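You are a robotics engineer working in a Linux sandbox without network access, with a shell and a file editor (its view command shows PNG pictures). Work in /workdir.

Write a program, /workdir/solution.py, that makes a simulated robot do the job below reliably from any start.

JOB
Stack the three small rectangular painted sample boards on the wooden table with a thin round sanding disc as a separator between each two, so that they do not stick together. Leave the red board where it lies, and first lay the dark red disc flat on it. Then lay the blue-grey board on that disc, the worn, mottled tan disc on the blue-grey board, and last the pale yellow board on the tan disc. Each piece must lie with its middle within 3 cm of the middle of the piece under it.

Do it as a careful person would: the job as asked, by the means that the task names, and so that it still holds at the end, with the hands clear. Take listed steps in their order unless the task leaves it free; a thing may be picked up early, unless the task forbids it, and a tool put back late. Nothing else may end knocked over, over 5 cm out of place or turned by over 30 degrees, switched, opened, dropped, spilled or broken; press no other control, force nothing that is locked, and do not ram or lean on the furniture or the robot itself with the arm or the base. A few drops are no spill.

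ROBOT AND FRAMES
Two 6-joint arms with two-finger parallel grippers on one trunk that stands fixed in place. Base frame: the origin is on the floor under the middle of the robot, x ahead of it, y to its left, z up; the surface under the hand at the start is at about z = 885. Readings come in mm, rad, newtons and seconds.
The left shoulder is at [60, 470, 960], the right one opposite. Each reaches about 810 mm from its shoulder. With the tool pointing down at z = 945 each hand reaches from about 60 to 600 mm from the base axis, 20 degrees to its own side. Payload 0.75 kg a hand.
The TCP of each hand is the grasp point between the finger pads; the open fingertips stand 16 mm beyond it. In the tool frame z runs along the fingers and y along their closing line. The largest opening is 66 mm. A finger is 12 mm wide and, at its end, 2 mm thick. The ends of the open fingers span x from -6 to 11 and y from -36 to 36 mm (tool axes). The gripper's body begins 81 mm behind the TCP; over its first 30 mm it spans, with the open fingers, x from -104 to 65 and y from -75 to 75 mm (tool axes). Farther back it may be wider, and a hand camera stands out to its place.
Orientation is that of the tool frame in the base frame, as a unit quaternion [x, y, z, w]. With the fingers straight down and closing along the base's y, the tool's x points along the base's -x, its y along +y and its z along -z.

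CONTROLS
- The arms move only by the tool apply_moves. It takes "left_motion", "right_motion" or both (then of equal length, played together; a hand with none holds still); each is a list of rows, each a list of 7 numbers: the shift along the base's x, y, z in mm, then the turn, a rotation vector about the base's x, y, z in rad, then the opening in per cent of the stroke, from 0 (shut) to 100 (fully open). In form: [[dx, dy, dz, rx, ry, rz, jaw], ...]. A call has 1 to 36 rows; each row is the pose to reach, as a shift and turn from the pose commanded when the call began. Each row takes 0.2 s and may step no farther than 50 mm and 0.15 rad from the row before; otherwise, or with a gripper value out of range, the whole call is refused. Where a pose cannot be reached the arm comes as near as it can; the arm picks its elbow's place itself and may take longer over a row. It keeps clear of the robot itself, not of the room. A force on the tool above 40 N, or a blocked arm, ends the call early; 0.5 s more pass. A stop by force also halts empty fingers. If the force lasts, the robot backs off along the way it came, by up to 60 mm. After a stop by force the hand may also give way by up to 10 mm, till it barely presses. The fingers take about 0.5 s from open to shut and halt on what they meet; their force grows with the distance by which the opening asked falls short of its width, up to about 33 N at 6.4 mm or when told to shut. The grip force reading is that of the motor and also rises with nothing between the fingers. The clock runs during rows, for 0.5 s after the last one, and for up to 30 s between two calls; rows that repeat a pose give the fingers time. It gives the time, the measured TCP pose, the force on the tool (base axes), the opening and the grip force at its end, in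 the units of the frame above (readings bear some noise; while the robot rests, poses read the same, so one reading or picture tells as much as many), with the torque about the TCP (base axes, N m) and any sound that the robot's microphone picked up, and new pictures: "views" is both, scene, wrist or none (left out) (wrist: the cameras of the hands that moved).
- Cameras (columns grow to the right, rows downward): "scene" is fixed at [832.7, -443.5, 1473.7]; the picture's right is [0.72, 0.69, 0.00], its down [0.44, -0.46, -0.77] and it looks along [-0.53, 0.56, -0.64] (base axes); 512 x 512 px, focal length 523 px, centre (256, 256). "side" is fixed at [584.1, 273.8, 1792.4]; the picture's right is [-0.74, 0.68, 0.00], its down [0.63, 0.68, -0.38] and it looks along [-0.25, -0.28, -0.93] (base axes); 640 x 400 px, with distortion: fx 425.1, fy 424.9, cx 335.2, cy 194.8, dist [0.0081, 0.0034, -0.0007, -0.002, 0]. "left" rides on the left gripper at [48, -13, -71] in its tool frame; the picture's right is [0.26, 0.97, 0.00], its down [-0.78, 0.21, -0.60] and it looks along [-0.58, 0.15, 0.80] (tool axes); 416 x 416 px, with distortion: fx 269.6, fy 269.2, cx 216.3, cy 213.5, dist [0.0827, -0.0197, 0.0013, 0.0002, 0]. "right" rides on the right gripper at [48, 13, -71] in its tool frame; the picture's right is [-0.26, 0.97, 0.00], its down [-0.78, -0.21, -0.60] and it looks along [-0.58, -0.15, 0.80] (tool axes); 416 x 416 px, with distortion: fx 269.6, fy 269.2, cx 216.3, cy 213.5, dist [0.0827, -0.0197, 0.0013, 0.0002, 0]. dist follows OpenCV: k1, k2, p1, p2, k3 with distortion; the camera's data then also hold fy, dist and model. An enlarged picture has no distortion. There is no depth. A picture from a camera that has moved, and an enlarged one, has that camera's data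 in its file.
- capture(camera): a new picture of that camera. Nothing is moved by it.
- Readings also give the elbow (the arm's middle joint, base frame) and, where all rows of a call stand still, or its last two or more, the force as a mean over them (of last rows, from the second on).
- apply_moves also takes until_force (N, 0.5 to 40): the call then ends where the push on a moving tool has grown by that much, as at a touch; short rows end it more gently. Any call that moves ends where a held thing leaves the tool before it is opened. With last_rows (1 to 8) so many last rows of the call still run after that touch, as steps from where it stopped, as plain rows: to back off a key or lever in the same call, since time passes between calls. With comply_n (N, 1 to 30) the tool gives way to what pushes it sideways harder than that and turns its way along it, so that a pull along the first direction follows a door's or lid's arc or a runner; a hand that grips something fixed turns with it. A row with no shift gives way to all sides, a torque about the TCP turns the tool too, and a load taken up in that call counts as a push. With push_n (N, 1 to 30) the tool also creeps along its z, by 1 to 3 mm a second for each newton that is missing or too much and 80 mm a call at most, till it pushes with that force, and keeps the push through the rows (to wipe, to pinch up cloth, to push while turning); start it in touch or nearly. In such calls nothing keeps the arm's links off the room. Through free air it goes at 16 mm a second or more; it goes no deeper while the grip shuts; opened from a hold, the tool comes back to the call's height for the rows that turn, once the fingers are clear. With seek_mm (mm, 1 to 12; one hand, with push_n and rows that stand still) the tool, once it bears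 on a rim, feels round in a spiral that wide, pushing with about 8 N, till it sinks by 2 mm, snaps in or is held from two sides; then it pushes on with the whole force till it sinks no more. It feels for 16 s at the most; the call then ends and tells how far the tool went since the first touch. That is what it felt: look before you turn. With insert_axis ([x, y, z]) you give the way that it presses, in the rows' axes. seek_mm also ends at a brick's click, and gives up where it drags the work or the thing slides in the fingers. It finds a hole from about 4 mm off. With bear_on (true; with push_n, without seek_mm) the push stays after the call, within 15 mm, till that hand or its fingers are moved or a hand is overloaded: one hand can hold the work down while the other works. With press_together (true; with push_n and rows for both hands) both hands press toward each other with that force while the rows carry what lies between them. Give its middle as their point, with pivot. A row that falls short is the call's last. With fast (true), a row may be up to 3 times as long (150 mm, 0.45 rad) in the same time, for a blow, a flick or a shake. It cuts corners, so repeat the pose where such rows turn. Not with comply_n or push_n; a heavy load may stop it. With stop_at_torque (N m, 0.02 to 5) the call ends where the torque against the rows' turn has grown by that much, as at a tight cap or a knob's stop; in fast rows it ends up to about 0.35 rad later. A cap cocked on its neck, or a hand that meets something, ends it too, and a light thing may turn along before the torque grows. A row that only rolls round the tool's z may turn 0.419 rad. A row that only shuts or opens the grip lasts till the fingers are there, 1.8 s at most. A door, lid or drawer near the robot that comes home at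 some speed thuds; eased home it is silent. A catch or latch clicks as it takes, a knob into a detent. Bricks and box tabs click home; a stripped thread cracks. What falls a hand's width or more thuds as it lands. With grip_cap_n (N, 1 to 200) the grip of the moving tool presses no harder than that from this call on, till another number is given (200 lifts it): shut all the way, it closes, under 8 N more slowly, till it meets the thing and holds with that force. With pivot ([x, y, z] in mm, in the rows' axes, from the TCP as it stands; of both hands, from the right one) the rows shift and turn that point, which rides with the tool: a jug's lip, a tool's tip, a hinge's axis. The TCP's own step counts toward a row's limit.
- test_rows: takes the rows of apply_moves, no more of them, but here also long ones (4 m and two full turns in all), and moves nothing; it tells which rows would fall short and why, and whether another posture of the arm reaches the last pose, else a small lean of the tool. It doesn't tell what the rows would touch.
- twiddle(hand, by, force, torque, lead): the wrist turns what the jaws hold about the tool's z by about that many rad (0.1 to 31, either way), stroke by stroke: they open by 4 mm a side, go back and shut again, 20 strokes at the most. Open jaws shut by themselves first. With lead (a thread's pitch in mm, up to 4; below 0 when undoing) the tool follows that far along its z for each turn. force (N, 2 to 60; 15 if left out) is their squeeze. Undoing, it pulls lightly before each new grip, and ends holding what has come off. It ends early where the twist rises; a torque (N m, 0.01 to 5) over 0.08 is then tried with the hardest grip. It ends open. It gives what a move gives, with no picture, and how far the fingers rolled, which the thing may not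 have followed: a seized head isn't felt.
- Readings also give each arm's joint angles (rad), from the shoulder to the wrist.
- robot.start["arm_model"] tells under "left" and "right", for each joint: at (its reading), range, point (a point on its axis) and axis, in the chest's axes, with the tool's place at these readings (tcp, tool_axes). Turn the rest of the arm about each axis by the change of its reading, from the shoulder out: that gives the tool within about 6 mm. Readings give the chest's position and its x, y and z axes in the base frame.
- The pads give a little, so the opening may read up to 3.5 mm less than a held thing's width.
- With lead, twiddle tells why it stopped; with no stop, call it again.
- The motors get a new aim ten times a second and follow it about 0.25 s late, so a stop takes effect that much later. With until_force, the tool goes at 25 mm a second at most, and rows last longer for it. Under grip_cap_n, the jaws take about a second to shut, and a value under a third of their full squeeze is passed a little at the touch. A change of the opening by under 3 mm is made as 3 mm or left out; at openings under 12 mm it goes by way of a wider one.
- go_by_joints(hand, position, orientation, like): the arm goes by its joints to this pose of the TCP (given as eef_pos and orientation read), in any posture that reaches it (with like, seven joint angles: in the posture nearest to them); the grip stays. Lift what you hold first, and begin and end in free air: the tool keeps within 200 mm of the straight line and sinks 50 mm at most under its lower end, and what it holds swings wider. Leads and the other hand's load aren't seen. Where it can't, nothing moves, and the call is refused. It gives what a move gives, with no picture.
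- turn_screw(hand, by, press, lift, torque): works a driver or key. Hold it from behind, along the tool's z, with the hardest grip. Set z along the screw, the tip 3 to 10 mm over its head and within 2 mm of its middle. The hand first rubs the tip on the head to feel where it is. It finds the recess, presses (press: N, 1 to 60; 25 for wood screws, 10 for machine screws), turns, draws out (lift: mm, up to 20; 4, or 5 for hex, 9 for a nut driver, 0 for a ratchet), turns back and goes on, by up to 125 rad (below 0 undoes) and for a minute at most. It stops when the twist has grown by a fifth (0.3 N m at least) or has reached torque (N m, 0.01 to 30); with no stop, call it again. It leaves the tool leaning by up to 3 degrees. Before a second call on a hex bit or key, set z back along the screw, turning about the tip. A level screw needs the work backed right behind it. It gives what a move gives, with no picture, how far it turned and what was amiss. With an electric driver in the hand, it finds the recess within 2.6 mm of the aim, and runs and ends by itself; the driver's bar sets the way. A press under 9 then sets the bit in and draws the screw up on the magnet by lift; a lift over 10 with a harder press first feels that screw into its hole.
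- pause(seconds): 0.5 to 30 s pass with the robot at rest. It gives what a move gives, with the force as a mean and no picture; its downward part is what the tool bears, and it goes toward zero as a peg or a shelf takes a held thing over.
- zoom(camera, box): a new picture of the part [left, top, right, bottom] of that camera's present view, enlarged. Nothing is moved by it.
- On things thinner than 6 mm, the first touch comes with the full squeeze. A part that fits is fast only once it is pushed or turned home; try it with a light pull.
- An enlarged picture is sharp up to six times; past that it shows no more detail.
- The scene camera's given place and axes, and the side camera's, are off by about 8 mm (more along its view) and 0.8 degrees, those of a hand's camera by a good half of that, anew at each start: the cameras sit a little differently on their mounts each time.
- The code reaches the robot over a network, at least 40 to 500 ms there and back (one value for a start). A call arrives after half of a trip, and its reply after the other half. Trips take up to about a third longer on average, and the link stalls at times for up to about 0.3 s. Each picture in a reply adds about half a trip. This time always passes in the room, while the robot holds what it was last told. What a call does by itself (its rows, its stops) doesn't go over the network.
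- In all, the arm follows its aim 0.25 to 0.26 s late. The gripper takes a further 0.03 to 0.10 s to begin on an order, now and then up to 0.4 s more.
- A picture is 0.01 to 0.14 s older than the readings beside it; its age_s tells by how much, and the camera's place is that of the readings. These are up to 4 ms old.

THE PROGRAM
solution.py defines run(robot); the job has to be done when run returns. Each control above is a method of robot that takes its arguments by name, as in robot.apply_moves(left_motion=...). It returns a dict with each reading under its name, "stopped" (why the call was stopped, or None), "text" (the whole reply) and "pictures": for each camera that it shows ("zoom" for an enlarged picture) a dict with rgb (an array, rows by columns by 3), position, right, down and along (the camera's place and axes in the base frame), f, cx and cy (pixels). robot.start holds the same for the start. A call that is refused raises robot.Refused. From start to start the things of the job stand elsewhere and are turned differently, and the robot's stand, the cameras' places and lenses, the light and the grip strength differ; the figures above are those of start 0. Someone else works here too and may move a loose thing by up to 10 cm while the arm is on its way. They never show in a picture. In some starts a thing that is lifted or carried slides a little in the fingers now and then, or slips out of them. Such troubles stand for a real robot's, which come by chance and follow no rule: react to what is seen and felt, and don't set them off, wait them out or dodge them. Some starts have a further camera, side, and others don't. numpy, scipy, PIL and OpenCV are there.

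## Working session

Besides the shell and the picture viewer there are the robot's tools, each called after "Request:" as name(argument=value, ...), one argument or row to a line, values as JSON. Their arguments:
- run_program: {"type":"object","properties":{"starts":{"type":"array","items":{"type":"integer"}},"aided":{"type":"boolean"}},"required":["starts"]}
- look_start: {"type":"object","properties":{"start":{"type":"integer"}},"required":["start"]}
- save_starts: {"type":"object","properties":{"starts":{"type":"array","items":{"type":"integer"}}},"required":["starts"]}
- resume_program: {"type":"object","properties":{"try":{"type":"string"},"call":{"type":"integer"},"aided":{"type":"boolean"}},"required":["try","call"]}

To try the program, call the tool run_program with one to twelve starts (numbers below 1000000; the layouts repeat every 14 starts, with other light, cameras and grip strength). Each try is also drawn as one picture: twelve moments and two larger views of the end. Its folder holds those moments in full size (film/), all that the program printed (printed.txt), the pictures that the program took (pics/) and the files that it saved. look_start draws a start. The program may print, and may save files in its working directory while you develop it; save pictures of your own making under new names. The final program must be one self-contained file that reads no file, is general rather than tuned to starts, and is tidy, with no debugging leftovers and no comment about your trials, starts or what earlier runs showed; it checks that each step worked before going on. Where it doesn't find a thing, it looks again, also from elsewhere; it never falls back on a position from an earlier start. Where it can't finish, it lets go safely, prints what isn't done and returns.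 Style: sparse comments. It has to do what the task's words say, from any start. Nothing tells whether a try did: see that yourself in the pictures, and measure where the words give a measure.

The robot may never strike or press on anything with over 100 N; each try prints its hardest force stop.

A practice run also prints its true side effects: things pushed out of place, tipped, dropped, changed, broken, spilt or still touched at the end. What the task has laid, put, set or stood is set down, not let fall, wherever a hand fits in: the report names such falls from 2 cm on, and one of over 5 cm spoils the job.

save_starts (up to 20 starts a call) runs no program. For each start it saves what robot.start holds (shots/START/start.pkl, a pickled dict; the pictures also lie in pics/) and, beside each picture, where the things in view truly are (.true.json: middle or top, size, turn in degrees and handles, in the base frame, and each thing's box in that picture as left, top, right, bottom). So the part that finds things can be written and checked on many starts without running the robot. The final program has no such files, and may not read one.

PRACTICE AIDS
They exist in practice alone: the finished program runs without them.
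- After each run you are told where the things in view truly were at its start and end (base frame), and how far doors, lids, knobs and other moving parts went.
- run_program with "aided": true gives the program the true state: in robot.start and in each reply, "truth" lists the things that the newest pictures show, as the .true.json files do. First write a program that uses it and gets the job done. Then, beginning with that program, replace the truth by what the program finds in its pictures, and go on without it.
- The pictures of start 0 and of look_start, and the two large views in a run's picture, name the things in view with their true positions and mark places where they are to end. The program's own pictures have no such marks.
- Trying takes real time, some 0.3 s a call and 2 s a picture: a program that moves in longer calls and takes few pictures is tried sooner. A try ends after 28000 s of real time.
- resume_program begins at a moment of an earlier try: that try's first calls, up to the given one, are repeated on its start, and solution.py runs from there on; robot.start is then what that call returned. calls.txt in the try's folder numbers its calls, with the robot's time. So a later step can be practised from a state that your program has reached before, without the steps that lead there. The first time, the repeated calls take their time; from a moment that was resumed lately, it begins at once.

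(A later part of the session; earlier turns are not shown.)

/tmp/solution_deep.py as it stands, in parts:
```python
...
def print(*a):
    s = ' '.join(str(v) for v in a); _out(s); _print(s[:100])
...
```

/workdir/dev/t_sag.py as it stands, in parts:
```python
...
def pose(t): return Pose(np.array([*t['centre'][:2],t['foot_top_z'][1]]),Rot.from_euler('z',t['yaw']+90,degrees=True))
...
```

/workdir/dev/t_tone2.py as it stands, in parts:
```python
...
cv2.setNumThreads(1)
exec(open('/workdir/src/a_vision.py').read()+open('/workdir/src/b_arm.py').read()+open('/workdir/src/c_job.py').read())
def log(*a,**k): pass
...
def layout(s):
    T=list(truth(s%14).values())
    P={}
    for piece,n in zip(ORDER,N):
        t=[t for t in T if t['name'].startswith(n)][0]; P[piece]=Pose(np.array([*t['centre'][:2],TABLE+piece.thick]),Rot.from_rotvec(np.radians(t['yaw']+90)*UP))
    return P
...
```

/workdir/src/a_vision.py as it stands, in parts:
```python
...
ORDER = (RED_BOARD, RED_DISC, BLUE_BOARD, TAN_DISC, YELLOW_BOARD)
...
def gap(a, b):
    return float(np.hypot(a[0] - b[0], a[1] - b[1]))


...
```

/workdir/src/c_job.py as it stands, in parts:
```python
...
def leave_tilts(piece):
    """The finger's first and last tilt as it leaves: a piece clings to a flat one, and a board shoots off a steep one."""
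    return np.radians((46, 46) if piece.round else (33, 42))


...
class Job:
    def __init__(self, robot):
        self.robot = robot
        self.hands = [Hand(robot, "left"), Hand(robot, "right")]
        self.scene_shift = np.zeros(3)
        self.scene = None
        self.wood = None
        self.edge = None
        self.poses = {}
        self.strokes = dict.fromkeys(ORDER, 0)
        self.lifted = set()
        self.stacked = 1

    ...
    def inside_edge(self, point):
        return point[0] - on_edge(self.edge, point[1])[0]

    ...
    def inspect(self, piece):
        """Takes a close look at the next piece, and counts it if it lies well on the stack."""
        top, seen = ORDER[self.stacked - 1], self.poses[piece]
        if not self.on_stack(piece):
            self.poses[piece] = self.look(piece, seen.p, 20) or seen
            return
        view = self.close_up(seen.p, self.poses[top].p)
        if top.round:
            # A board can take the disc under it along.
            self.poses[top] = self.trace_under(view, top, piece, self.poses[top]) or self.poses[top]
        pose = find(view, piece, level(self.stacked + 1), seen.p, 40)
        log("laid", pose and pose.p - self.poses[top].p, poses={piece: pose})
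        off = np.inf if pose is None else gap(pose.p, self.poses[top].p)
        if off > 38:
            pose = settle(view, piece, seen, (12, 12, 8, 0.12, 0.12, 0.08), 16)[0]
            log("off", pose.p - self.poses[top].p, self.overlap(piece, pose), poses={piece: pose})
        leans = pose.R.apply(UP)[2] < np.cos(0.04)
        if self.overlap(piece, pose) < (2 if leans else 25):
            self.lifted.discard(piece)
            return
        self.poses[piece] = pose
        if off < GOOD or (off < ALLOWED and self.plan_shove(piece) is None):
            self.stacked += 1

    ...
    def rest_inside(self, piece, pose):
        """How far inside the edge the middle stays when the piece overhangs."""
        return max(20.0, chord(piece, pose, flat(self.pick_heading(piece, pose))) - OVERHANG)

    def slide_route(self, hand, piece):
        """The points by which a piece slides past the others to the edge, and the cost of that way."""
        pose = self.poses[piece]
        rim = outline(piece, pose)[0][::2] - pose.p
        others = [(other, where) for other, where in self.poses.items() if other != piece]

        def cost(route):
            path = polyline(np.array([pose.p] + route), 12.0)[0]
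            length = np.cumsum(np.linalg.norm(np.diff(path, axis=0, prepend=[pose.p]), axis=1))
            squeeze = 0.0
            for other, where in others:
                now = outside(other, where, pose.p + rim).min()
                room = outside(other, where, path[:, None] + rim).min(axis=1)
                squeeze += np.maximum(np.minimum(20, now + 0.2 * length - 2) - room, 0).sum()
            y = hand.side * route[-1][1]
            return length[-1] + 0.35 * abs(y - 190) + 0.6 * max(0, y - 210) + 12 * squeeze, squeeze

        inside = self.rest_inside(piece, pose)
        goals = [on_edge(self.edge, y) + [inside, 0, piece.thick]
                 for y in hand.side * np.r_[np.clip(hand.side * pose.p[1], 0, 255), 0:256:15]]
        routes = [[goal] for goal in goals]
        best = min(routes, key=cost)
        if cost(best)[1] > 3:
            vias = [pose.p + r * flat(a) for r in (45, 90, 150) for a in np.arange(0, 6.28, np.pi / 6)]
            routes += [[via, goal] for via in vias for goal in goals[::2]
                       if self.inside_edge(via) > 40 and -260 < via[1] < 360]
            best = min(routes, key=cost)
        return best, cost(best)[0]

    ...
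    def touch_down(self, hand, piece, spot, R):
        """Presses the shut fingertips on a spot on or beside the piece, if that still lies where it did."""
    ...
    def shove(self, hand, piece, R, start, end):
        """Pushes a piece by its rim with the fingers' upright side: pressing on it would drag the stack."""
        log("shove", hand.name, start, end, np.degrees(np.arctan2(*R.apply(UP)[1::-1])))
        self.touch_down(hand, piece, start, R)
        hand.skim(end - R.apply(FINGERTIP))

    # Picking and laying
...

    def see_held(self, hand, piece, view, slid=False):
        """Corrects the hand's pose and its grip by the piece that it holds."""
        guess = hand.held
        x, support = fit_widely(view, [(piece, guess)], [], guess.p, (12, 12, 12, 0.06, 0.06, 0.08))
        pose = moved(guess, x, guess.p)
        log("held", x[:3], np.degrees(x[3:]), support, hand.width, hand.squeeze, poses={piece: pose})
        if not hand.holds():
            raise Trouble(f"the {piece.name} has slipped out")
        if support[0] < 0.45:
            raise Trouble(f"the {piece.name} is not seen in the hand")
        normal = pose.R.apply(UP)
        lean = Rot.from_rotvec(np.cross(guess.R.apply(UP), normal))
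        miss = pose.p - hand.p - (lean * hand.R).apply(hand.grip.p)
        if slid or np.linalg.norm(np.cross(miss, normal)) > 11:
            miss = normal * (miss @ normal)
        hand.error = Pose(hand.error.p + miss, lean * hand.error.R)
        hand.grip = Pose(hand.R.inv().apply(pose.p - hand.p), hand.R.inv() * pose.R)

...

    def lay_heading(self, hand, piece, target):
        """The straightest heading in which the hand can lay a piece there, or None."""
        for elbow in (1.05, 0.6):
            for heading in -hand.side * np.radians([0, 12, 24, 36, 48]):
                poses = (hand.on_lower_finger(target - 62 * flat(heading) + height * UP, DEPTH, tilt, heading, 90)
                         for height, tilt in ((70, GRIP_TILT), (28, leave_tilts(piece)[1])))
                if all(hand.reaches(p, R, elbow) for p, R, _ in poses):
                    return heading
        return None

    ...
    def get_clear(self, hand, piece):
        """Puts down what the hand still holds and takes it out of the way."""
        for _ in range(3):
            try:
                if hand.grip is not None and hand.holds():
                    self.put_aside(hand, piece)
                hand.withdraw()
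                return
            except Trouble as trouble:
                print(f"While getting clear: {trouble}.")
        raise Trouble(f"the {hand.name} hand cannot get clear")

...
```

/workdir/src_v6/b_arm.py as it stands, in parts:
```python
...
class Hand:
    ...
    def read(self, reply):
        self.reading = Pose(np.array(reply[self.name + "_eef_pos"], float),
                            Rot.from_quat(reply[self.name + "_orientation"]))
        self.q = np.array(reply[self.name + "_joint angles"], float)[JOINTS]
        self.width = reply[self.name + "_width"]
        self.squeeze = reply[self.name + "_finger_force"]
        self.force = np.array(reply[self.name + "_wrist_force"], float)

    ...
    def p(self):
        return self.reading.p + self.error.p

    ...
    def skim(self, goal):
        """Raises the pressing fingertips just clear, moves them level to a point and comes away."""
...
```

```bash
cd /workdir && for s in 600005 600043; do echo == $s; grep -E "laid|TRUE|MOVED|shove|left behind|under|covered|target|While|Stopped|off " runs/066_start$s/log.txt | cut -c1-200; done
```

```text
== 600005
[13 10s]   TRUE 1 [439.  50. 888.] [382. 261. 886.]
[13 10s] MOVED dark red disc [17.8 84.6  0. ]
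While at the dark red disc: the dark red disc has moved.
[19 30s]   TRUE 1 [439.  50. 888.] [382. 261. 886.]
[42 66s] MOVED stack [ 31.4 -47.2   0. ]
[47 71s] target brick=[440.9  46.9 888. ] err[ 1.9 -3.1 -0. ] y-75 t0
[49 74s] target brick=[438.1  46.2 888. ] err[-0.9 -3.8 -0. ] y-75 t0
[59 94s] covered top brick=None
[60 94s] laid [-2.6  1.2  2. ] new=[435.4  47.4 892. ] err[-0.6 -3.6  0. ] y-171 t0
[60 94s]   TRUE 2 [439.  50. 888.] [436.  51. 892.] [562. 259. 888.]
[60 94s] MOVED blue-grey board [-38.5 -13.2   0. ]
While at the blue-grey board: the blue-grey board has moved.
[66 107s]   TRUE 2 [439.  50. 888.] [436.  51. 892.] [562. 259. 888.]
[86 139s]   TRUE 2 [439.  50. 888.] [436.  51. 892.] [289. 198. 888.]
[108 172s] MOVED stack [58.6 14.7  0. ]
[113 176s] target new=None
[116 178s] target new=[438.5  44.1 892. ] err[-0.5 -3.9  0. ] y-172 t0
[117 178s] under 0 None brick=None
[117 178s] left behind [-55.6 -17.9   0. ] brick=None
[119 182s] target new=[438.3  44.1 892. ] err[-0.7 -3.9  0. ] y-172 t0
[121 185s] MOVED top blue-grey board [-26.2  57.2   0. ]
[132 204s] under 0.28 [-2.1 -7.3  0. ] new=[436.2  36.8 892. ] err[ -2.8 -11.2  -5. ] y-171 t6
[132 204s] left behind [-24.5  60.1  -0. ] new=[436.2  36.8 892. ] err[ -2.8 -11.2  -5. ] y-171 t6
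[133 204s] under 0.33 [-3.3 -7.3  0. ] new=[435.   36.8 892. ] err[ -4.  -11.2  -5. ] y-171 t6
[133 204s] laid [-21.7  66.1   6. ] slate=[413.2 102.9 896. ] err[ 0.2 -0.1  2. ] y90 t6
[133 204s] off [-23.2  63.    3.8] 43.23 slate=[411.8  99.5 893.8] tilt 6 err[-1.2 -3.5 -0.2] y90 t6
[133 204s]   TRUE 2 [439.  50. 888.] [439.  48. 897.] [413. 103. 894.]
[133 204s] shove left [411.7 156.3 885. ] [411.7 105.3 885. ] -0.03
[154 235s] covered top new=None
[155 235s] under 0.51 [  0.6 -29.6   0. ] new=[435.5   7.3 892. ] err[-0.5 -3.7  0. ] y-171 t0
[155 235s] laid [-35.8  43.3   6. ] slate=[399.7  50.6 896. ] err[-0.3 -3.4 -0. ] y72 t0
[155 235s] off [-36.6  42.5   4.8] 50.45 slate=[399.   49.7 894.8] tilt 1 err[-1.  -4.3 -1.2] y72 t0
[155 235s]   TRUE 2 [439.  49. 888.] [436.  11. 892.] [400.  54. 896.]
[155 235s] shove left [326.3  73.6 885. ] [363.3  61.4 885. ] -108.16
[175 271s] covered top new=None
[176 271s] under 0.55 [ 5.5 -3.9  0. ] new=[441.    3.4 892. ] err[ 0.  -3.6  0. ] y-172 t0
[176 271s] laid [-16.3  29.    6. ] slate=[424.7  32.5 896. ] err[-0.3 -3.5 -0. ] y61 t0
[176 271s]   TRUE 2 [440.  48. 888.] [441.   7. 892.] [425.  36. 896.]
Stopped: the blue-grey board lies askew on the stack and cannot be pushed into place. Not stacked: blue-grey board, tan disc, pale yellow board.
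== 600043
[13 10s]   TRUE 1 [428. -22. 888.] [383. 120. 886.]
[13 10s] MOVED dark red disc [ 25.5 -43.8   0. ]
While at the dark red disc: the dark red disc has moved.
[19 27s]   TRUE 1 [428. -22. 888.] [383. 120. 886.]
[44 62s] MOVED stack [-26.8  21.1   0. ]
[49 66s] target brick=[426.2 -15.1 888. ] err[-1.8  6.9 -0. ] y73 t0
[51 68s] target brick=[426.2 -15.  888. ] err[-1.8  7.  -0. ] y73 t0
[64 88s] covered top brick=None
[65 88s] laid [-1.4  0.7  2. ] new=[424.8 -14.3 892. ] err[-2.2  6.7  0. ] y97 t0
[65 88s]   TRUE 2 [428. -22. 888.] [427. -21. 892.] [574. 112. 888.]
[65 88s] MOVED blue-grey board [-34.2 -45.5   0. ]
While at the blue-grey board: the blue-grey board has moved.
[71 103s]   TRUE 2 [428. -22. 888.] [427. -21. 892.] [574. 112. 888.]
[98 144s] MOVED stack [-61.9  -3.2   0. ]
[103 149s] target new=[424.4 -14.2 892. ] err[-2.6  6.8  0. ] y97 t0
[104 149s] under 0 None brick=None
[104 149s] left behind [62.1  3.   0. ] brick=None
[106 151s] target new=[424.8 -14.2 892. ] err[-2.2  6.8  0. ] y97 t0
[116 168s] covered top new=None
[117 168s] under 0.50 [0.5 0.2 0. ] new=[425.3 -14.1 892. ] err[-2.7  6.9  0. ] y97 t0
[117 168s] laid [ 1.5 -0.8  6. ] slate=[426.8 -14.8 896. ] err[-1.2  7.2 -0. ] y89 t0
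[117 168s]   TRUE 3 [428. -22. 888.] [428. -21. 892.] [428. -22. 896.] [ 390. -220.  886.]
[117 168s] MOVED tan disc [40.2 19.5  0. ]
While at the tan disc: the tan disc has moved.
[123 178s]   TRUE 3 [428. -22. 888.] [428. -21. 892.] [428. -22. 896.] [ 390. -220.  886.]
[146 209s] MOVED stack [30.4 -5.9  0. ]
[151 213s] target slate=[427.  -14.9 896. ] err[-1.   7.1  0. ] y89 t0
[152 213s] under 0.44 [-30.3   5.8   0. ] new=[425.4 -14.1 892. ] err[-2.6  6.9  0. ] y97 t0
[152 213s] left behind [-30.2   5.8  -0. ] new=[425.4 -14.1 892. ] err[-2.6  6.9  0. ] y97 t0
[154 216s] target slate=[426.8 -14.8 896. ] err[-1.2  7.2 -0. ] y89 t0
[156 218s] MOVED top tan disc [-21.1 -46.2   0. ]
[166 235s] under 0.58 [ 0.1 -0.2  0. ] slate=[426.8 -15.  896. ] err[-1.2  7.  -0. ] y89 t0
[166 235s] left behind [-17.7 -53.8   0. ] slate=[426.8 -15.  896. ] err[-1.2  7.  -0. ] y89 t0
[167 235s] laid [-25.5 -48.3   2. ] used=[401.3 -63.1 900. ] err[-4.7  9.9  2. ] y93 t11
[167 235s] off [-20.9 -52.6   1.6] 57.68 used=[405.8 -67.3 899.6] tilt 10 err[-0.2  5.7  1.6] y93 t11
[167 235s]   TRUE 3 [428. -22. 888.] [428. -21. 892.] [428. -22. 896.] [406. -73. 898.]
[167 235s] shove right [ 385.8 -142.8  885. ] [401.5 -83.9 885. ] -14.92
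[184 260s] covered top slate=None
[185 260s] laid [-10.5 -14.9   2. ] used=[416.3 -29.7 900. ] err[-1.7  6.3  0. ] y94 t0
[185 260s]   TRUE 4 [428. -22. 888.] [439.  -4. 892.] [442.   0. 896.] [418. -36. 900.] [ 518. -202.  888.]
[185 260s] MOVED pale yellow board [-60.4 -52.9   0. ]
While at the pale yellow board: the pale yellow board has moved.
[191 269s]   TRUE 4 [428. -22. 888.] [439.  -4. 892.] [442.   0. 896.] [418. -36. 900.] [ 518. -202.  888.]
[217 306s] MOVED stack [25.7 64.4  0. ]
[222 311s] target used=[416.3 -29.7 900. ] err[-1.7  6.3  0. ] y94 t0
[223 311s] under 0 None slate=None
[223 311s] left behind [-25.3 -64.5   0. ] slate=None
[225 313s] target used=[416.4 -29.8 900. ] err[-1.6  6.2  0. ] y94 t0
[235 330s] covered top used=None
[236 330s] under 0.52 [ 5.  -0.2  0. ] used=[421.3 -29.9 900. ] err[-0.7  6.1  0. ] y94 t0
[236 330s] laid [-2.3  5.9  6. ] straw=[419.1 -24.  904. ] err[-0.9  7.  -0. ] y89 t0
[236 330s]   TRUE 5 [428. -22. 888.] [439.  -4. 892.] [442.   0. 896.] [422. -36. 900.] [420. -31. 904.]
```

```bash
cd /workdir && cat > dev/t_real.py <<'P'
import sys,re
exec(open('/workdir/dev/t_tone2.py').read().split("def one"+"(s)")[0])
n=0
for d in sorted(glob.glob('/workdir/runs/*/log.txt')):
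    s=int(d.split('start')[1].split('/')[0]); L=open(d).read()
    if 'MOVED' in L or 'SLIP' in L or 'MISLAY' in L: continue
    rv=re.findall(r'review (.*)',L)
    if not rv: continue
    P=layout(s); n+=1
    def parse(r): return {k:np.array(v.split(),float) for k,v in re.findall(r'(brick|new|slate|used|straw)=\[([^\]]*)\]',r)}
    first=parse(rv[0])
    if len(first)<5: continue
    e=np.array([first[k][:2]-P[p].p[:2] for k,p in zip(N,ORDER)]); e-=np.median(e,0)
    if np.abs(e).max()>14: print(d,'first',e.round())
    # later moves of pieces not being handled
    prev=first
    for r in rv[1:]:
        cur=parse(r); mv=[k for k in cur if k in prev and gap(cur[k],prev[k])>15]
        if len(mv)>1 or 'brick' in mv: print(d,'moved',[(k,round(gap(cur[k],prev[k]))) for k in mv])
        prev=cur
print(n)
P
python3 dev/t_real.py; grep -B3 "has moved" runs/028_start490004/log.txt | cut -c1-200; grep -l "slipped" runs/*/printed.txt | tr '\n' ' '
```

```text
/workdir/runs/015_start19/log.txt moved [('new', 148), ('slate', 270)]
/workdir/runs/015_start19/log.txt moved [('slate', 214), ('used', 163), ('straw', 232)]
/workdir/runs/016_start23/log.txt moved [('new', 213), ('slate', 273)]
/workdir/runs/016_start23/log.txt moved [('slate', 192), ('used', 104)]
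/workdir/runs/016_start23/log.txt moved [('used', 257), ('straw', 230)]
/workdir/runs/016_start26/log.txt moved [('new', 202), ('slate', 249)]
/workdir/runs/016_start26/log.txt moved [('slate', 192), ('used', 116)]
/workdir/runs/016_start27/log.txt moved [('new', 206), ('slate', 265)]
/workdir/runs/016_start27/log.txt moved [('slate', 198), ('used', 22)]
/workdir/runs/016_start27/log.txt moved [('used', 144), ('straw', 82)]
/workdir/runs/017_start11011/log.txt moved [('new', 218), ('slate', 273)]
/workdir/runs/017_start11011/log.txt moved [('slate', 204), ('used', 23)]
/workdir/runs/017_start11011/log.txt moved [('used', 190), ('straw', 228)]
/workdir/runs/017_start12012/log.txt moved [('new', 191), ('slate', 265)]
/workdir/runs/017_start12012/log.txt moved [('slate', 220), ('used', 178), ('straw', 265)]
/workdir/runs/017_start5005/log.txt moved [('new', 221), ('slate', 284)]
/workdir/runs/017_start6006/log.txt moved [('new', 192), ('slate', 237), ('used', 173), ('straw', 277)]
/workdir/runs/017_start9009/log.txt moved [('new', 220), ('slate', 284)]
/workdir/runs/017_start9009/log.txt moved [('slate', 210), ('used', 171), ('straw', 248)]
/workdir/runs/021_start210013/log.txt moved [('new', 80), ('brick', 69)]
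/workdir/runs/021_start280001/log.txt moved [('new', 178), ('slate', 295)]
/workdir/runs/021_start280001/log.txt moved [('slate', 214), ('used', 166), ('straw', 267)]
/workdir/runs/021_start350002/log.txt moved [('new', 206), ('slate', 254), ('used', 79)]
/workdir/runs/021_start560005/log.txt moved [('new', 147), ('slate', 271)]
/workdir/runs/021_start700008/log.txt moved [('new', 188), ('slate', 301)]
/workdir/runs/021_start700008/log.txt moved [('slate', 232), ('used', 123)]
/workdir/runs/021_start770009/log.txt moved [('new', 154), ('slate', 78)]
/workdir/runs/021_start910011/log.txt moved [('new', 175), ('slate', 270)]
/workdir/runs/021_start910011/log.txt moved [('slate', 275), ('used', 173), ('straw', 281)]
/workdir/runs/021_start980012/log.txt moved [('new', 202), ('slate', 211), ('used', 166), ('straw', 284)]
/workdir/runs/026_start210013/log.txt moved [('new', 210), ('slate', 261), ('used', 127), ('straw', 77)]
/workdir/runs/026_start490004/log.txt moved [('new', 139), ('slate', 151), ('used', 210), ('straw', 458), ('brick', 34)]
/workdir/runs/026_start910011/log.txt moved [('new', 175), ('slate', 259)]
/workdir/runs/026_start910011/log.txt moved [('slate', 277), ('used', 172), ('straw', 295)]
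/workdir/runs/030_start210013/log.txt moved [('used', 16), ('straw', 143)]
/workdir/runs/041_start501369/log.txt moved [('new', 171), ('brick', 373)]
/workdir/runs/041_start501369/log.txt moved [('new', 103), ('brick', 379)]
/workdir/runs/041_start501369/log.txt moved [('new', 216), ('brick', 384)]
/workdir/runs/041_start501369/log.txt moved [('new', 98), ('brick', 383)]
/workdir/runs/041_start501369/log.txt moved [('new', 62), ('brick', 382)]
/workdir/runs/041_start501369/log.txt moved [('new', 64), ('brick', 381)]
/workdir/runs/041_start600021/log.txt moved [('new', 157), ('brick', 387)]
/workdir/runs/041_start600021/log.txt moved [('new', 31), ('brick', 391)]
/workdir/runs/041_start600021/log.txt moved [('new', 41), ('brick', 391)]
/workdir/runs/041_start600021/log.txt moved [('new', 358), ('brick', 354)]
/workdir/runs/041_start600021/log.txt moved [('new', 306), ('brick', 354)]
/workdir/runs/041_start600021/log.txt moved [('new', 94), ('brick', 346)]
/workdir/runs/041_start600021/log.txt moved [('new', 24), ('brick', 346)]
/workdir/runs/041_start600101/log.txt moved [('new', 616), ('slate', 616), ('used', 150), ('brick', 616)]
/workdir/runs/041_start600101/log.txt moved [('new', 611), ('slate', 611), ('used', 27), ('brick', 611)]
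/workdir/runs/041_start600101/log.txt moved [('new', 611), ('slate', 611), ('used', 161), ('brick', 611)]
99
[255 400s] shove left [523.6  60.8 885. ] [471.4  51.2 885. ] -79.59
[257 407s]    find pale yellow board 0.78 0.34
[257 407s] hover [-64.2  31.6  74.1] straw=[461.4  52.9 890.2] err[ -3.6  -1.1 -12.8] y86 t12
While at the pale yellow board: the pale yellow board has moved.
runs/032_start27/printed.txt runs/032_start280001/printed.txt runs/032_start350002/printed.txt runs/032_start490004/printed.txt runs/065_start600003/printed.txt runs/065_start600008/printed.txt runs/065_start600040/printed.txt 
```

```bash
cd /workdir && python3 - <<'P'
c=open('src/c_job.py').read()
def rep(a,b):
    global c
    assert a in c,a
    c=c.replace(a,b)
rep('''        self.lifted = set()
''','''        self.lifted, self.shoved = set(), set()
''')
rep('''        if top.round:
            # A board can take the disc under it along.
''','''        if top.round or piece in self.shoved:
            # The piece may have taken the one under it along.
''')
rep('''        self.touch_down(hand, piece, start, R)
        hand.skim(''','''        self.touch_down(hand, piece, start, R)
        self.shoved.add(piece)
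        hand.skim(''')
rep('''    """The finger's first and last tilt as it leaves: a piece clings to a flat one, and a board shoots off a steep one."""''',
'''    """The finger's first and last tilt: a piece clings to a flat finger, and a board shoots off a steep one."""''')
rep('''        pose = self.poses[piece]
        return self.inside_edge(pose.p) < self.rest_inside(piece, pose) + slack and -45 < hand.side * pose.p[1] < 270 + slack
''','''        pose = self.poses[piece]
        overhangs = self.inside_edge(pose.p) < self.rest_inside(piece, pose) + slack
        return overhangs and -45 < hand.side * pose.p[1] < 270 + slack
''')
open('src/c_job.py','w').write(c)
P
cat > dev/final.sh <<'P'
#!/bin/bash
cd /workdir
cat src/a_vision.py src/b_arm.py src/c_job.py | grep -vE '^\s*log\(' > solution.py
python3 -c "import runpy; runpy.run_path('solution.py')"
python3 -m pyflakes solution.py 2>&1 | head; awk 'length>120{print FILENAME": "FNR": "length}' solution.py; wc -l solution.py; grep -nE 'log\(|truth|open\(|aided' solution.py
P
chmod +x dev/final.sh; dev/final.sh; python3 - <<'P'
import ast,collections
src=open('/workdir/solution.py').read(); T=ast.parse(src)
loads=collections.Counter(n.id for n in ast.walk(T) if isinstance(n,ast.Name) and isinstance(n.ctx,ast.Load))
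attrs=collections.Counter(n.attr for n in ast.walk(T) if isinstance(n,ast.Attribute) and isinstance(n.ctx,ast.Load))
for n in ast.walk(T):
    if isinstance(n,ast.FunctionDef):
        if not loads[n.name] and not attrs[n.name]: print('unused def',n.name)
        st={m.id for m in ast.walk(n) if isinstance(m,ast.Name) and isinstance(m.ctx,ast.Store)}|{a.arg for a in n.args.args}
        ld={m.id for m in ast.walk(n) if isinstance(m,ast.Name) and isinstance(m.ctx,ast.Load)}
        if st-ld-{'_'}: print(n.name,'unused',st-ld-{'_'})
    if isinstance(n,ast.Attribute) and isinstance(n.ctx,ast.Store) and not attrs[n.attr]: print('unused attr',n.attr)
for n in T.body:
    if isinstance(n,ast.Assign):
        for m in ast.walk(n):
            if isinstance(m,ast.Name) and isinstance(m.ctx,ast.Store) and not loads[m.id]: print('unused const',m.id)
P
```

```text
python3.13: No module named pyflakes
1236 solution.py
15:# tone: log(R/G), log(B/G) and log brightness, less those of the wood
60:        log = np.log(cv2.GaussianBlur(self.rgb, (0, 0), 0.7) + 6)
unused def run
unused def __init__
unused def __init__
unused def __init__
see_held unused {'self'}
lay_heading unused {'self'}
```

```bash
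cd /workdir && python3 - <<'P'
c=open('src/c_job.py').read()
def rep(a,b):
    global c
    assert a in c,a
    c=c.replace(a,b)
rep('''    def see_held(self, hand''','''    @staticmethod
    def see_held(hand''')
rep('''    def lay_heading(self, hand''','''    @staticmethod
    def lay_heading(hand''')
rep('''        except Trouble as trouble:
            print(f"While at the''','''        except (Trouble, self.robot.Refused) as trouble:
            print(f"While at the''')
rep('''    except Trouble as trouble:
        print(f"Stopped''','''    except (Trouble, robot.Refused) as trouble:
        print(f"Stopped''')
open('src/c_job.py','w').write(c)
P
dev/final.sh; cp -r src src_v7; cp solution.py final_v7.py; python3 -c "print([811000+1009*k for k in range(12)],[(811000+1009*k)%14 for k in range(12)])"
```

```text
python3.13: No module named pyflakes
1238 solution.py
15:# tone: log(R/G), log(B/G) and log brightness, less those of the wood
60:        log = np.log(cv2.GaussianBlur(self.rgb, (0, 0), 0.7) + 6)
[811000, 812009, 813018, 814027, 815036, 816045, 817054, 818063, 819072, 820081, 821090, 822099] [8, 9, 10, 11, 12, 13, 0, 1, 2, 3, 4, 5]
```

Request:
run_program(
  starts=[811000,812009,813018,814027,815036,816045,817054,818063,819072,820081,821090,822099],
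)

```text
start 811000: the program ran to its end; ended at 264 s after 176 calls; force stops 0; side effects: none; picture: runs/067_start811000/film.png
truly, at the start (base frame, mm): new sanding disc middle [412.0, 225.0, 886.0], turned 83.0 degrees; brick sample board middle [447.0, 43.0, 888.0], turned -11.0 degrees; slate sample board middle [574.0, 234.0, 888.0], turned 90.0 degrees; used sanding disc middle [390.0, -120.0, 886.0], turned 90.0 degrees; straw sample board middle [543.0, -92.0, 888.0], turned 90.0 degrees
truly, at the end (base frame, mm): new sanding disc middle [446.0, 42.0, 892.0], turned 82.0 degrees; brick sample board middle [447.0, 43.0, 888.0], turned -10.0 degrees; slate sample board middle [449.0, 41.0, 896.0], turned 92.0 degrees; used sanding disc middle [447.0, 40.0, 900.0], turned 105.0 degrees; straw sample board middle [456.0, 41.0, 904.0], turned 103.0 degrees
The dark red disc lies 2 mm from the middle of the red board.
The blue-grey board lies 3 mm from the middle of the dark red disc.
The tan disc lies 2 mm from the middle of the blue-grey board.
The pale yellow board lies 9 mm from the middle of the tan disc.

start 812009: the program ran to its end; ended at 309 s after 209 calls; force stops 0; side effects: none; picture: runs/067_start812009/film.png
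truly, at the start (base frame, mm): new sanding disc middle [446.0, 183.0, 886.0], turned -27.0 degrees; brick sample board middle [485.0, 34.0, 888.0], turned -104.0 degrees; slate sample board middle [630.0, 149.0, 888.0], turned 90.0 degrees; used sanding disc middle [440.0, -170.0, 886.0], turned 90.0 degrees; straw sample board middle [574.0, -194.0, 888.0], turned 90.0 degrees
truly, at the end (base frame, mm): new sanding disc middle [485.0, 33.0, 892.0], turned -27.0 degrees; brick sample board middle [485.0, 34.0, 888.0], turned -104.0 degrees; slate sample board middle [494.0, 32.0, 896.0], turned 89.0 degrees; used sanding disc middle [493.0, 31.0, 900.0], turned 117.0 degrees; straw sample board middle [496.0, 30.0, 904.0], turned 102.0 degrees
The dark red disc lies 2 mm from the middle of the red board.
The blue-grey board lies 10 mm from the middle of the dark red disc.
The tan disc lies 1 mm from the middle of the blue-grey board.
The pale yellow board lies 2 mm from the middle of the tan disc.

start 813018: the program ran to its end; ended at 274 s after 179 calls; force stops 0; side effects: none; picture: runs/067_start813018/film.png
truly, at the start (base frame, mm): new sanding disc middle [380.0, 327.0, 886.0], turned -104.0 degrees; brick sample board middle [415.0, 81.0, 888.0], turned -160.0 degrees; slate sample board middle [533.0, 290.0, 888.0], turned 90.0 degrees; used sanding disc middle [390.0, -70.0, 886.0], turned 90.0 degrees; straw sample board middle [540.0, -115.0, 888.0], turned 90.0 degrees
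truly, at the end (base frame, mm): new sanding disc middle [419.0, 80.0, 892.0], turned -102.0 degrees; brick sample board middle [415.0, 81.0, 888.0], turned -160.0 degrees; slate sample board middle [422.0, 84.0, 896.0], turned 91.0 degrees; used sanding disc middle [422.0, 84.0, 900.0], turned 116.0 degrees; straw sample board middle [432.0, 89.0, 904.0], turned 112.0 degrees
The dark red disc lies 4 mm from the middle of the red board.
The blue-grey board lies 7 mm from the middle of the dark red disc.
The tan disc lies 1 mm from the middle of the blue-grey board.
The pale yellow board lies 12 mm from the middle of the tan disc.

start 814027: the program ran to its end; ended at 379 s after 211 calls; force stops 0; side effects: none; picture: runs/067_start814027/film.png
truly, at the start (base frame, mm): new sanding disc middle [390.0, 111.0, 886.0], turned 76.0 degrees; brick sample board middle [431.0, -59.0, 888.0], turned 40.0 degrees; slate sample board middle [553.0, 130.0, 888.0], turned 90.0 degrees; used sanding disc middle [390.0, -220.0, 886.0], turned 90.0 degrees; straw sample board middle [576.0, -250.0, 888.0], turned 90.0 degrees
truly, at the end (base frame, mm): new sanding disc middle [433.0, -60.0, 892.0], turned 53.0 degrees; brick sample board middle [431.0, -59.0, 888.0], turned 40.0 degrees; slate sample board middle [442.0, -59.0, 896.0], turned 77.0 degrees; used sanding disc middle [441.0, -62.0, 900.0], turned 91.0 degrees; straw sample board middle [449.0, -60.0, 904.0], turned 89.0 degrees
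The dark red disc lies 2 mm from the middle of the red board.
The blue-grey board lies 9 mm from the middle of the dark red disc.
The tan disc lies 3 mm from the middle of the blue-grey board.
The pale yellow board lies 8 mm from the middle of the tan disc.

start 815036: the program ran to its end; ended at 297 s after 193 calls; force stops 0; side effects: none; picture: runs/067_start815036/film.png
truly, at the start (base frame, mm): new sanding disc middle [406.0, 240.0, 886.0], turned 97.0 degrees; brick sample board middle [429.0, 38.0, 888.0], turned -81.0 degrees; slate sample board middle [554.0, 212.0, 888.0], turned 90.0 degrees; used sanding disc middle [390.0, -120.0, 886.0], turned 90.0 degrees; straw sample board middle [574.0, -146.0, 888.0], turned 90.0 degrees
truly, at the end (base frame, mm): new sanding disc middle [430.0, 36.0, 892.0], turned 99.0 degrees; brick sample board middle [429.0, 38.0, 888.0], turned -81.0 degrees; slate sample board middle [431.0, 36.0, 896.0], turned 90.0 degrees; used sanding disc middle [428.0, 38.0, 900.0], turned 99.0 degrees; straw sample board middle [432.0, 40.0, 904.0], turned 100.0 degrees
The dark red disc lies 2 mm from the middle of the red board.
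The blue-grey board lies 0 mm from the middle of the dark red disc.
The tan disc lies 4 mm from the middle of the blue-grey board.
The pale yellow board lies 4 mm from the middle of the tan disc.

start 816045: the program ran to its end; ended at 271 s after 201 calls; force stops 0; side effects: none; picture: runs/067_start816045/film.png
truly, at the start (base frame, mm): new sanding disc middle [369.0, 310.0, 886.0], turned 15.0 degrees; brick sample board middle [420.0, 105.0, 888.0], turned -102.0 degrees; slate sample board middle [526.0, 343.0, 888.0], turned 90.0 degrees; used sanding disc middle [390.0, -20.0, 886.0], turned 90.0 degrees; straw sample board middle [530.0, -7.0, 888.0], turned 90.0 degrees
truly, at the end (base frame, mm): new sanding disc middle [425.0, 107.0, 892.0], turned 10.0 degrees; brick sample board middle [420.0, 105.0, 888.0], turned -102.0 degrees; slate sample board middle [426.0, 106.0, 896.0], turned 90.0 degrees; used sanding disc middle [425.0, 107.0, 900.0], turned 127.0 degrees; straw sample board middle [428.0, 113.0, 904.0], turned 124.0 degrees
The dark red disc lies 6 mm from the middle of the red board.
The blue-grey board lies 1 mm from the middle of the dark red disc.
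The tan disc lies 2 mm from the middle of the blue-grey board.
The pale yellow board lies 6 mm from the middle of the tan disc.

start 817054: the program ran to its end; ended at 324 s after 200 calls; force stops 0; side effects: none; picture: runs/067_start817054/film.png
truly, at the start (base frame, mm): new sanding disc middle [383.0, 225.0, 886.0], turned 127.0 degrees; brick sample board middle [448.0, 45.0, 888.0], turned 110.0 degrees; slate sample board middle [557.0, 254.0, 888.0], turned 90.0 degrees; used sanding disc middle [390.0, -120.0, 886.0], turned 90.0 degrees; straw sample board middle [554.0, -136.0, 888.0], turned 90.0 degrees
truly, at the end (base frame, mm): new sanding disc middle [449.0, 40.0, 892.0], turned 129.0 degrees; brick sample board middle [448.0, 45.0, 888.0], turned 110.0 degrees; slate sample board middle [465.0, 43.0, 896.0], turned 92.0 degrees; used sanding disc middle [450.0, 43.0, 900.0], turned 111.0 degrees; straw sample board middle [450.0, 44.0, 904.0], turned 101.0 degrees
The dark red disc lies 5 mm from the middle of the red board.
The blue-grey board lies 14 mm from the middle of the dark red disc.
The tan disc lies 13 mm from the middle of the blue-grey board.
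The pale yellow board lies 1 mm from the middle of the tan disc.

start 818063: the program ran to its end; ended at 240 s after 175 calls; force stops 0; side effects: none; picture: runs/067_start818063/film.png
truly, at the start (base frame, mm): new sanding disc middle [425.0, 206.0, 886.0], turned -76.0 degrees; brick sample board middle [489.0, 42.0, 888.0], turned 62.0 degrees; slate sample board middle [625.0, 167.0, 888.0], turned 90.0 degrees; used sanding disc middle [440.0, -120.0, 886.0], turned 90.0 degrees; straw sample board middle [599.0, -175.0, 888.0], turned 90.0 degrees
truly, at the end (base frame, mm): new sanding disc middle [489.0, 43.0, 892.0], turned -81.0 degrees; brick sample board middle [489.0, 42.0, 888.0], turned 62.0 degrees; slate sample board middle [491.0, 43.0, 896.0], turned 90.0 degrees; used sanding disc middle [490.0, 44.0, 900.0], turned 115.0 degrees; straw sample board middle [492.0, 46.0, 904.0], turned 112.0 degrees
The dark red disc lies 1 mm from the middle of the red board.
The blue-grey board lies 2 mm from the middle of the dark red disc.
The tan disc lies 1 mm from the middle of the blue-grey board.
The pale yellow board lies 4 mm from the middle of the tan disc.

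start 819072: the program ran to its end; ended at 316 s after 173 calls; force stops 0; side effects: none; picture: runs/067_start819072/film.png
truly, at the start (base frame, mm): new sanding disc middle [392.0, 242.0, 886.0], turned -133.0 degrees; brick sample board middle [426.0, 36.0, 888.0], turned 105.0 degrees; slate sample board middle [572.0, 242.0, 888.0], turned 90.0 degrees; used sanding disc middle [390.0, -120.0, 886.0], turned 90.0 degrees; straw sample board middle [528.0, -91.0, 888.0], turned 90.0 degrees
truly, at the end (base frame, mm): new sanding disc middle [428.0, 35.0, 892.0], turned -134.0 degrees; brick sample board middle [426.0, 36.0, 888.0], turned 105.0 degrees; slate sample board middle [428.0, 34.0, 896.0], turned 90.0 degrees; used sanding disc middle [424.0, 34.0, 900.0], turned 102.0 degrees; straw sample board middle [432.0, 37.0, 904.0], turned 100.0 degrees
The dark red disc lies 2 mm from the middle of the red board.
The blue-grey board lies 1 mm from the middle of the dark red disc.
The tan disc lies 4 mm from the middle of the blue-grey board.
The pale yellow board lies 9 mm from the middle of the tan disc.

start 820081: the program ran to its end; ended at 326 s after 224 calls; force stops 0; side effects: none; picture: runs/067_start820081/film.png
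truly, at the start (base frame, mm): new sanding disc middle [383.0, 120.0, 886.0], turned 96.0 degrees; brick sample board middle [428.0, -22.0, 888.0], turned 73.0 degrees; slate sample board middle [574.0, 112.0, 888.0], turned 90.0 degrees; used sanding disc middle [390.0, -220.0, 886.0], turned 90.0 degrees; straw sample board middle [517.0, -202.0, 888.0], turned 90.0 degrees
truly, at the end (base frame, mm): new sanding disc middle [433.0, -20.0, 892.0], turned 96.0 degrees; brick sample board middle [428.0, -22.0, 888.0], turned 73.0 degrees; slate sample board middle [433.0, -19.0, 896.0], turned 90.0 degrees; used sanding disc middle [431.0, -21.0, 900.0], turned 92.0 degrees; straw sample board middle [433.0, -20.0, 904.0], turned 90.0 degrees
While at the pale yellow board: the pale yellow board does not overhang enough.
The dark red disc lies 5 mm from the middle of the red board.
The blue-grey board lies 1 mm from the middle of the dark red disc.
The tan disc lies 2 mm from the middle of the blue-grey board.
The pale yellow board lies 2 mm from the middle of the tan disc.

start 821090: the program ran to its end; ended at 366 s after 205 calls; force stops 0; side effects: none; picture: runs/067_start821090/film.png
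truly, at the start (base frame, mm): new sanding disc middle [390.0, 220.0, 886.0], turned 90.0 degrees; brick sample board middle [413.0, 47.0, 888.0], turned 16.0 degrees; slate sample board middle [535.0, 195.0, 888.0], turned 90.0 degrees; used sanding disc middle [390.0, -120.0, 886.0], turned 90.0 degrees; straw sample board middle [562.0, -178.0, 888.0], turned 90.0 degrees
truly, at the end (base frame, mm): new sanding disc middle [418.0, 48.0, 892.0], turned 95.0 degrees; brick sample board middle [413.0, 47.0, 888.0], turned 16.0 degrees; slate sample board middle [423.0, 49.0, 896.0], turned 91.0 degrees; used sanding disc middle [423.0, 46.0, 900.0], turned 103.0 degrees; straw sample board middle [429.0, 46.0, 904.0], turned 103.0 degrees
While at the blue-grey board: the blue-grey board does not overhang enough.
The dark red disc lies 5 mm from the middle of the red board.
The blue-grey board lies 5 mm from the middle of the dark red disc.
The tan disc lies 3 mm from the middle of the blue-grey board.
The pale yellow board lies 6 mm from the middle of the tan disc.

start 822099: the program ran to its end; ended at 300 s after 191 calls; force stops 0; side effects: none; picture: runs/067_start822099/film.png
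truly, at the start (base frame, mm): new sanding disc middle [459.0, 181.0, 886.0], turned 176.0 degrees; brick sample board middle [488.0, 37.0, 888.0], turned 75.0 degrees; slate sample board middle [619.0, 180.0, 888.0], turned 90.0 degrees; used sanding disc middle [440.0, -120.0, 886.0], turned 90.0 degrees; straw sample board middle [568.0, -150.0, 888.0], turned 90.0 degrees
truly, at the end (base frame, mm): new sanding disc middle [487.0, 38.0, 892.0], turned 175.0 degrees; brick sample board middle [488.0, 37.0, 888.0], turned 75.0 degrees; slate sample board middle [488.0, 38.0, 896.0], turned 91.0 degrees; used sanding disc middle [485.0, 39.0, 900.0], turned 110.0 degrees; straw sample board middle [494.0, 39.0, 904.0], turned 101.0 degrees
The dark red disc lies 1 mm from the middle of the red board.
The blue-grey board lies 1 mm from the middle of the dark red disc.
The tan disc lies 2 mm from the middle of the blue-grey board.
The pale yellow board lies 8 mm from the middle of the tan disc.
```

View /workdir/runs/067_start817054/film.png

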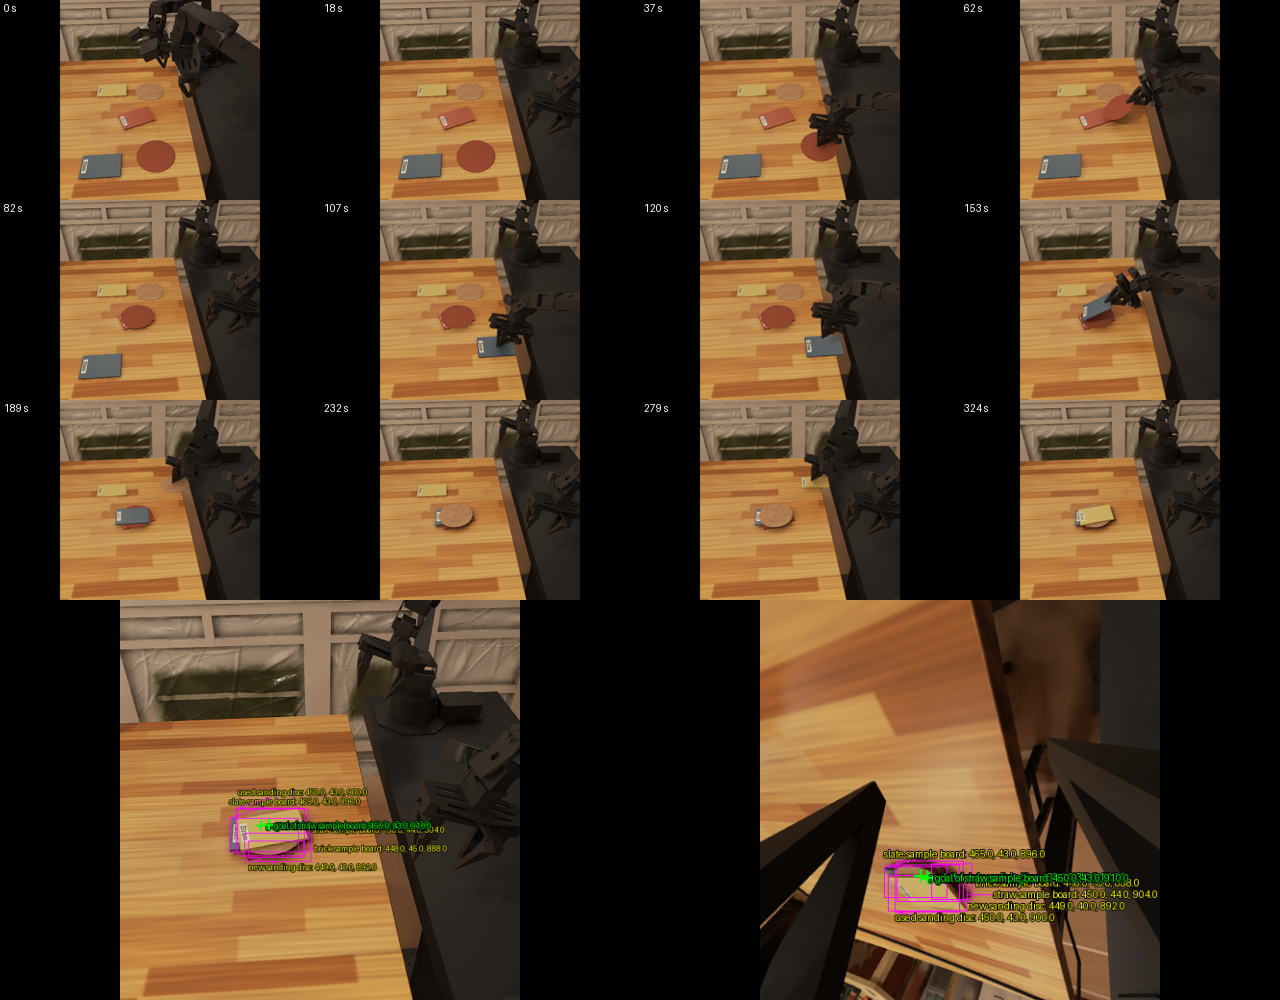

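```bash
cd /workdir; python3 -c "L=[823108+7001*k for k in range(12)];print(L,[x%14 for x in L])"
```

```text
[823108, 830109, 837110, 844111, 851112, 858113, 865114, 872115, 879116, 886117, 893118, 900119] [6, 7, 8, 9, 10, 11, 12, 13, 0, 1, 2, 3]
```

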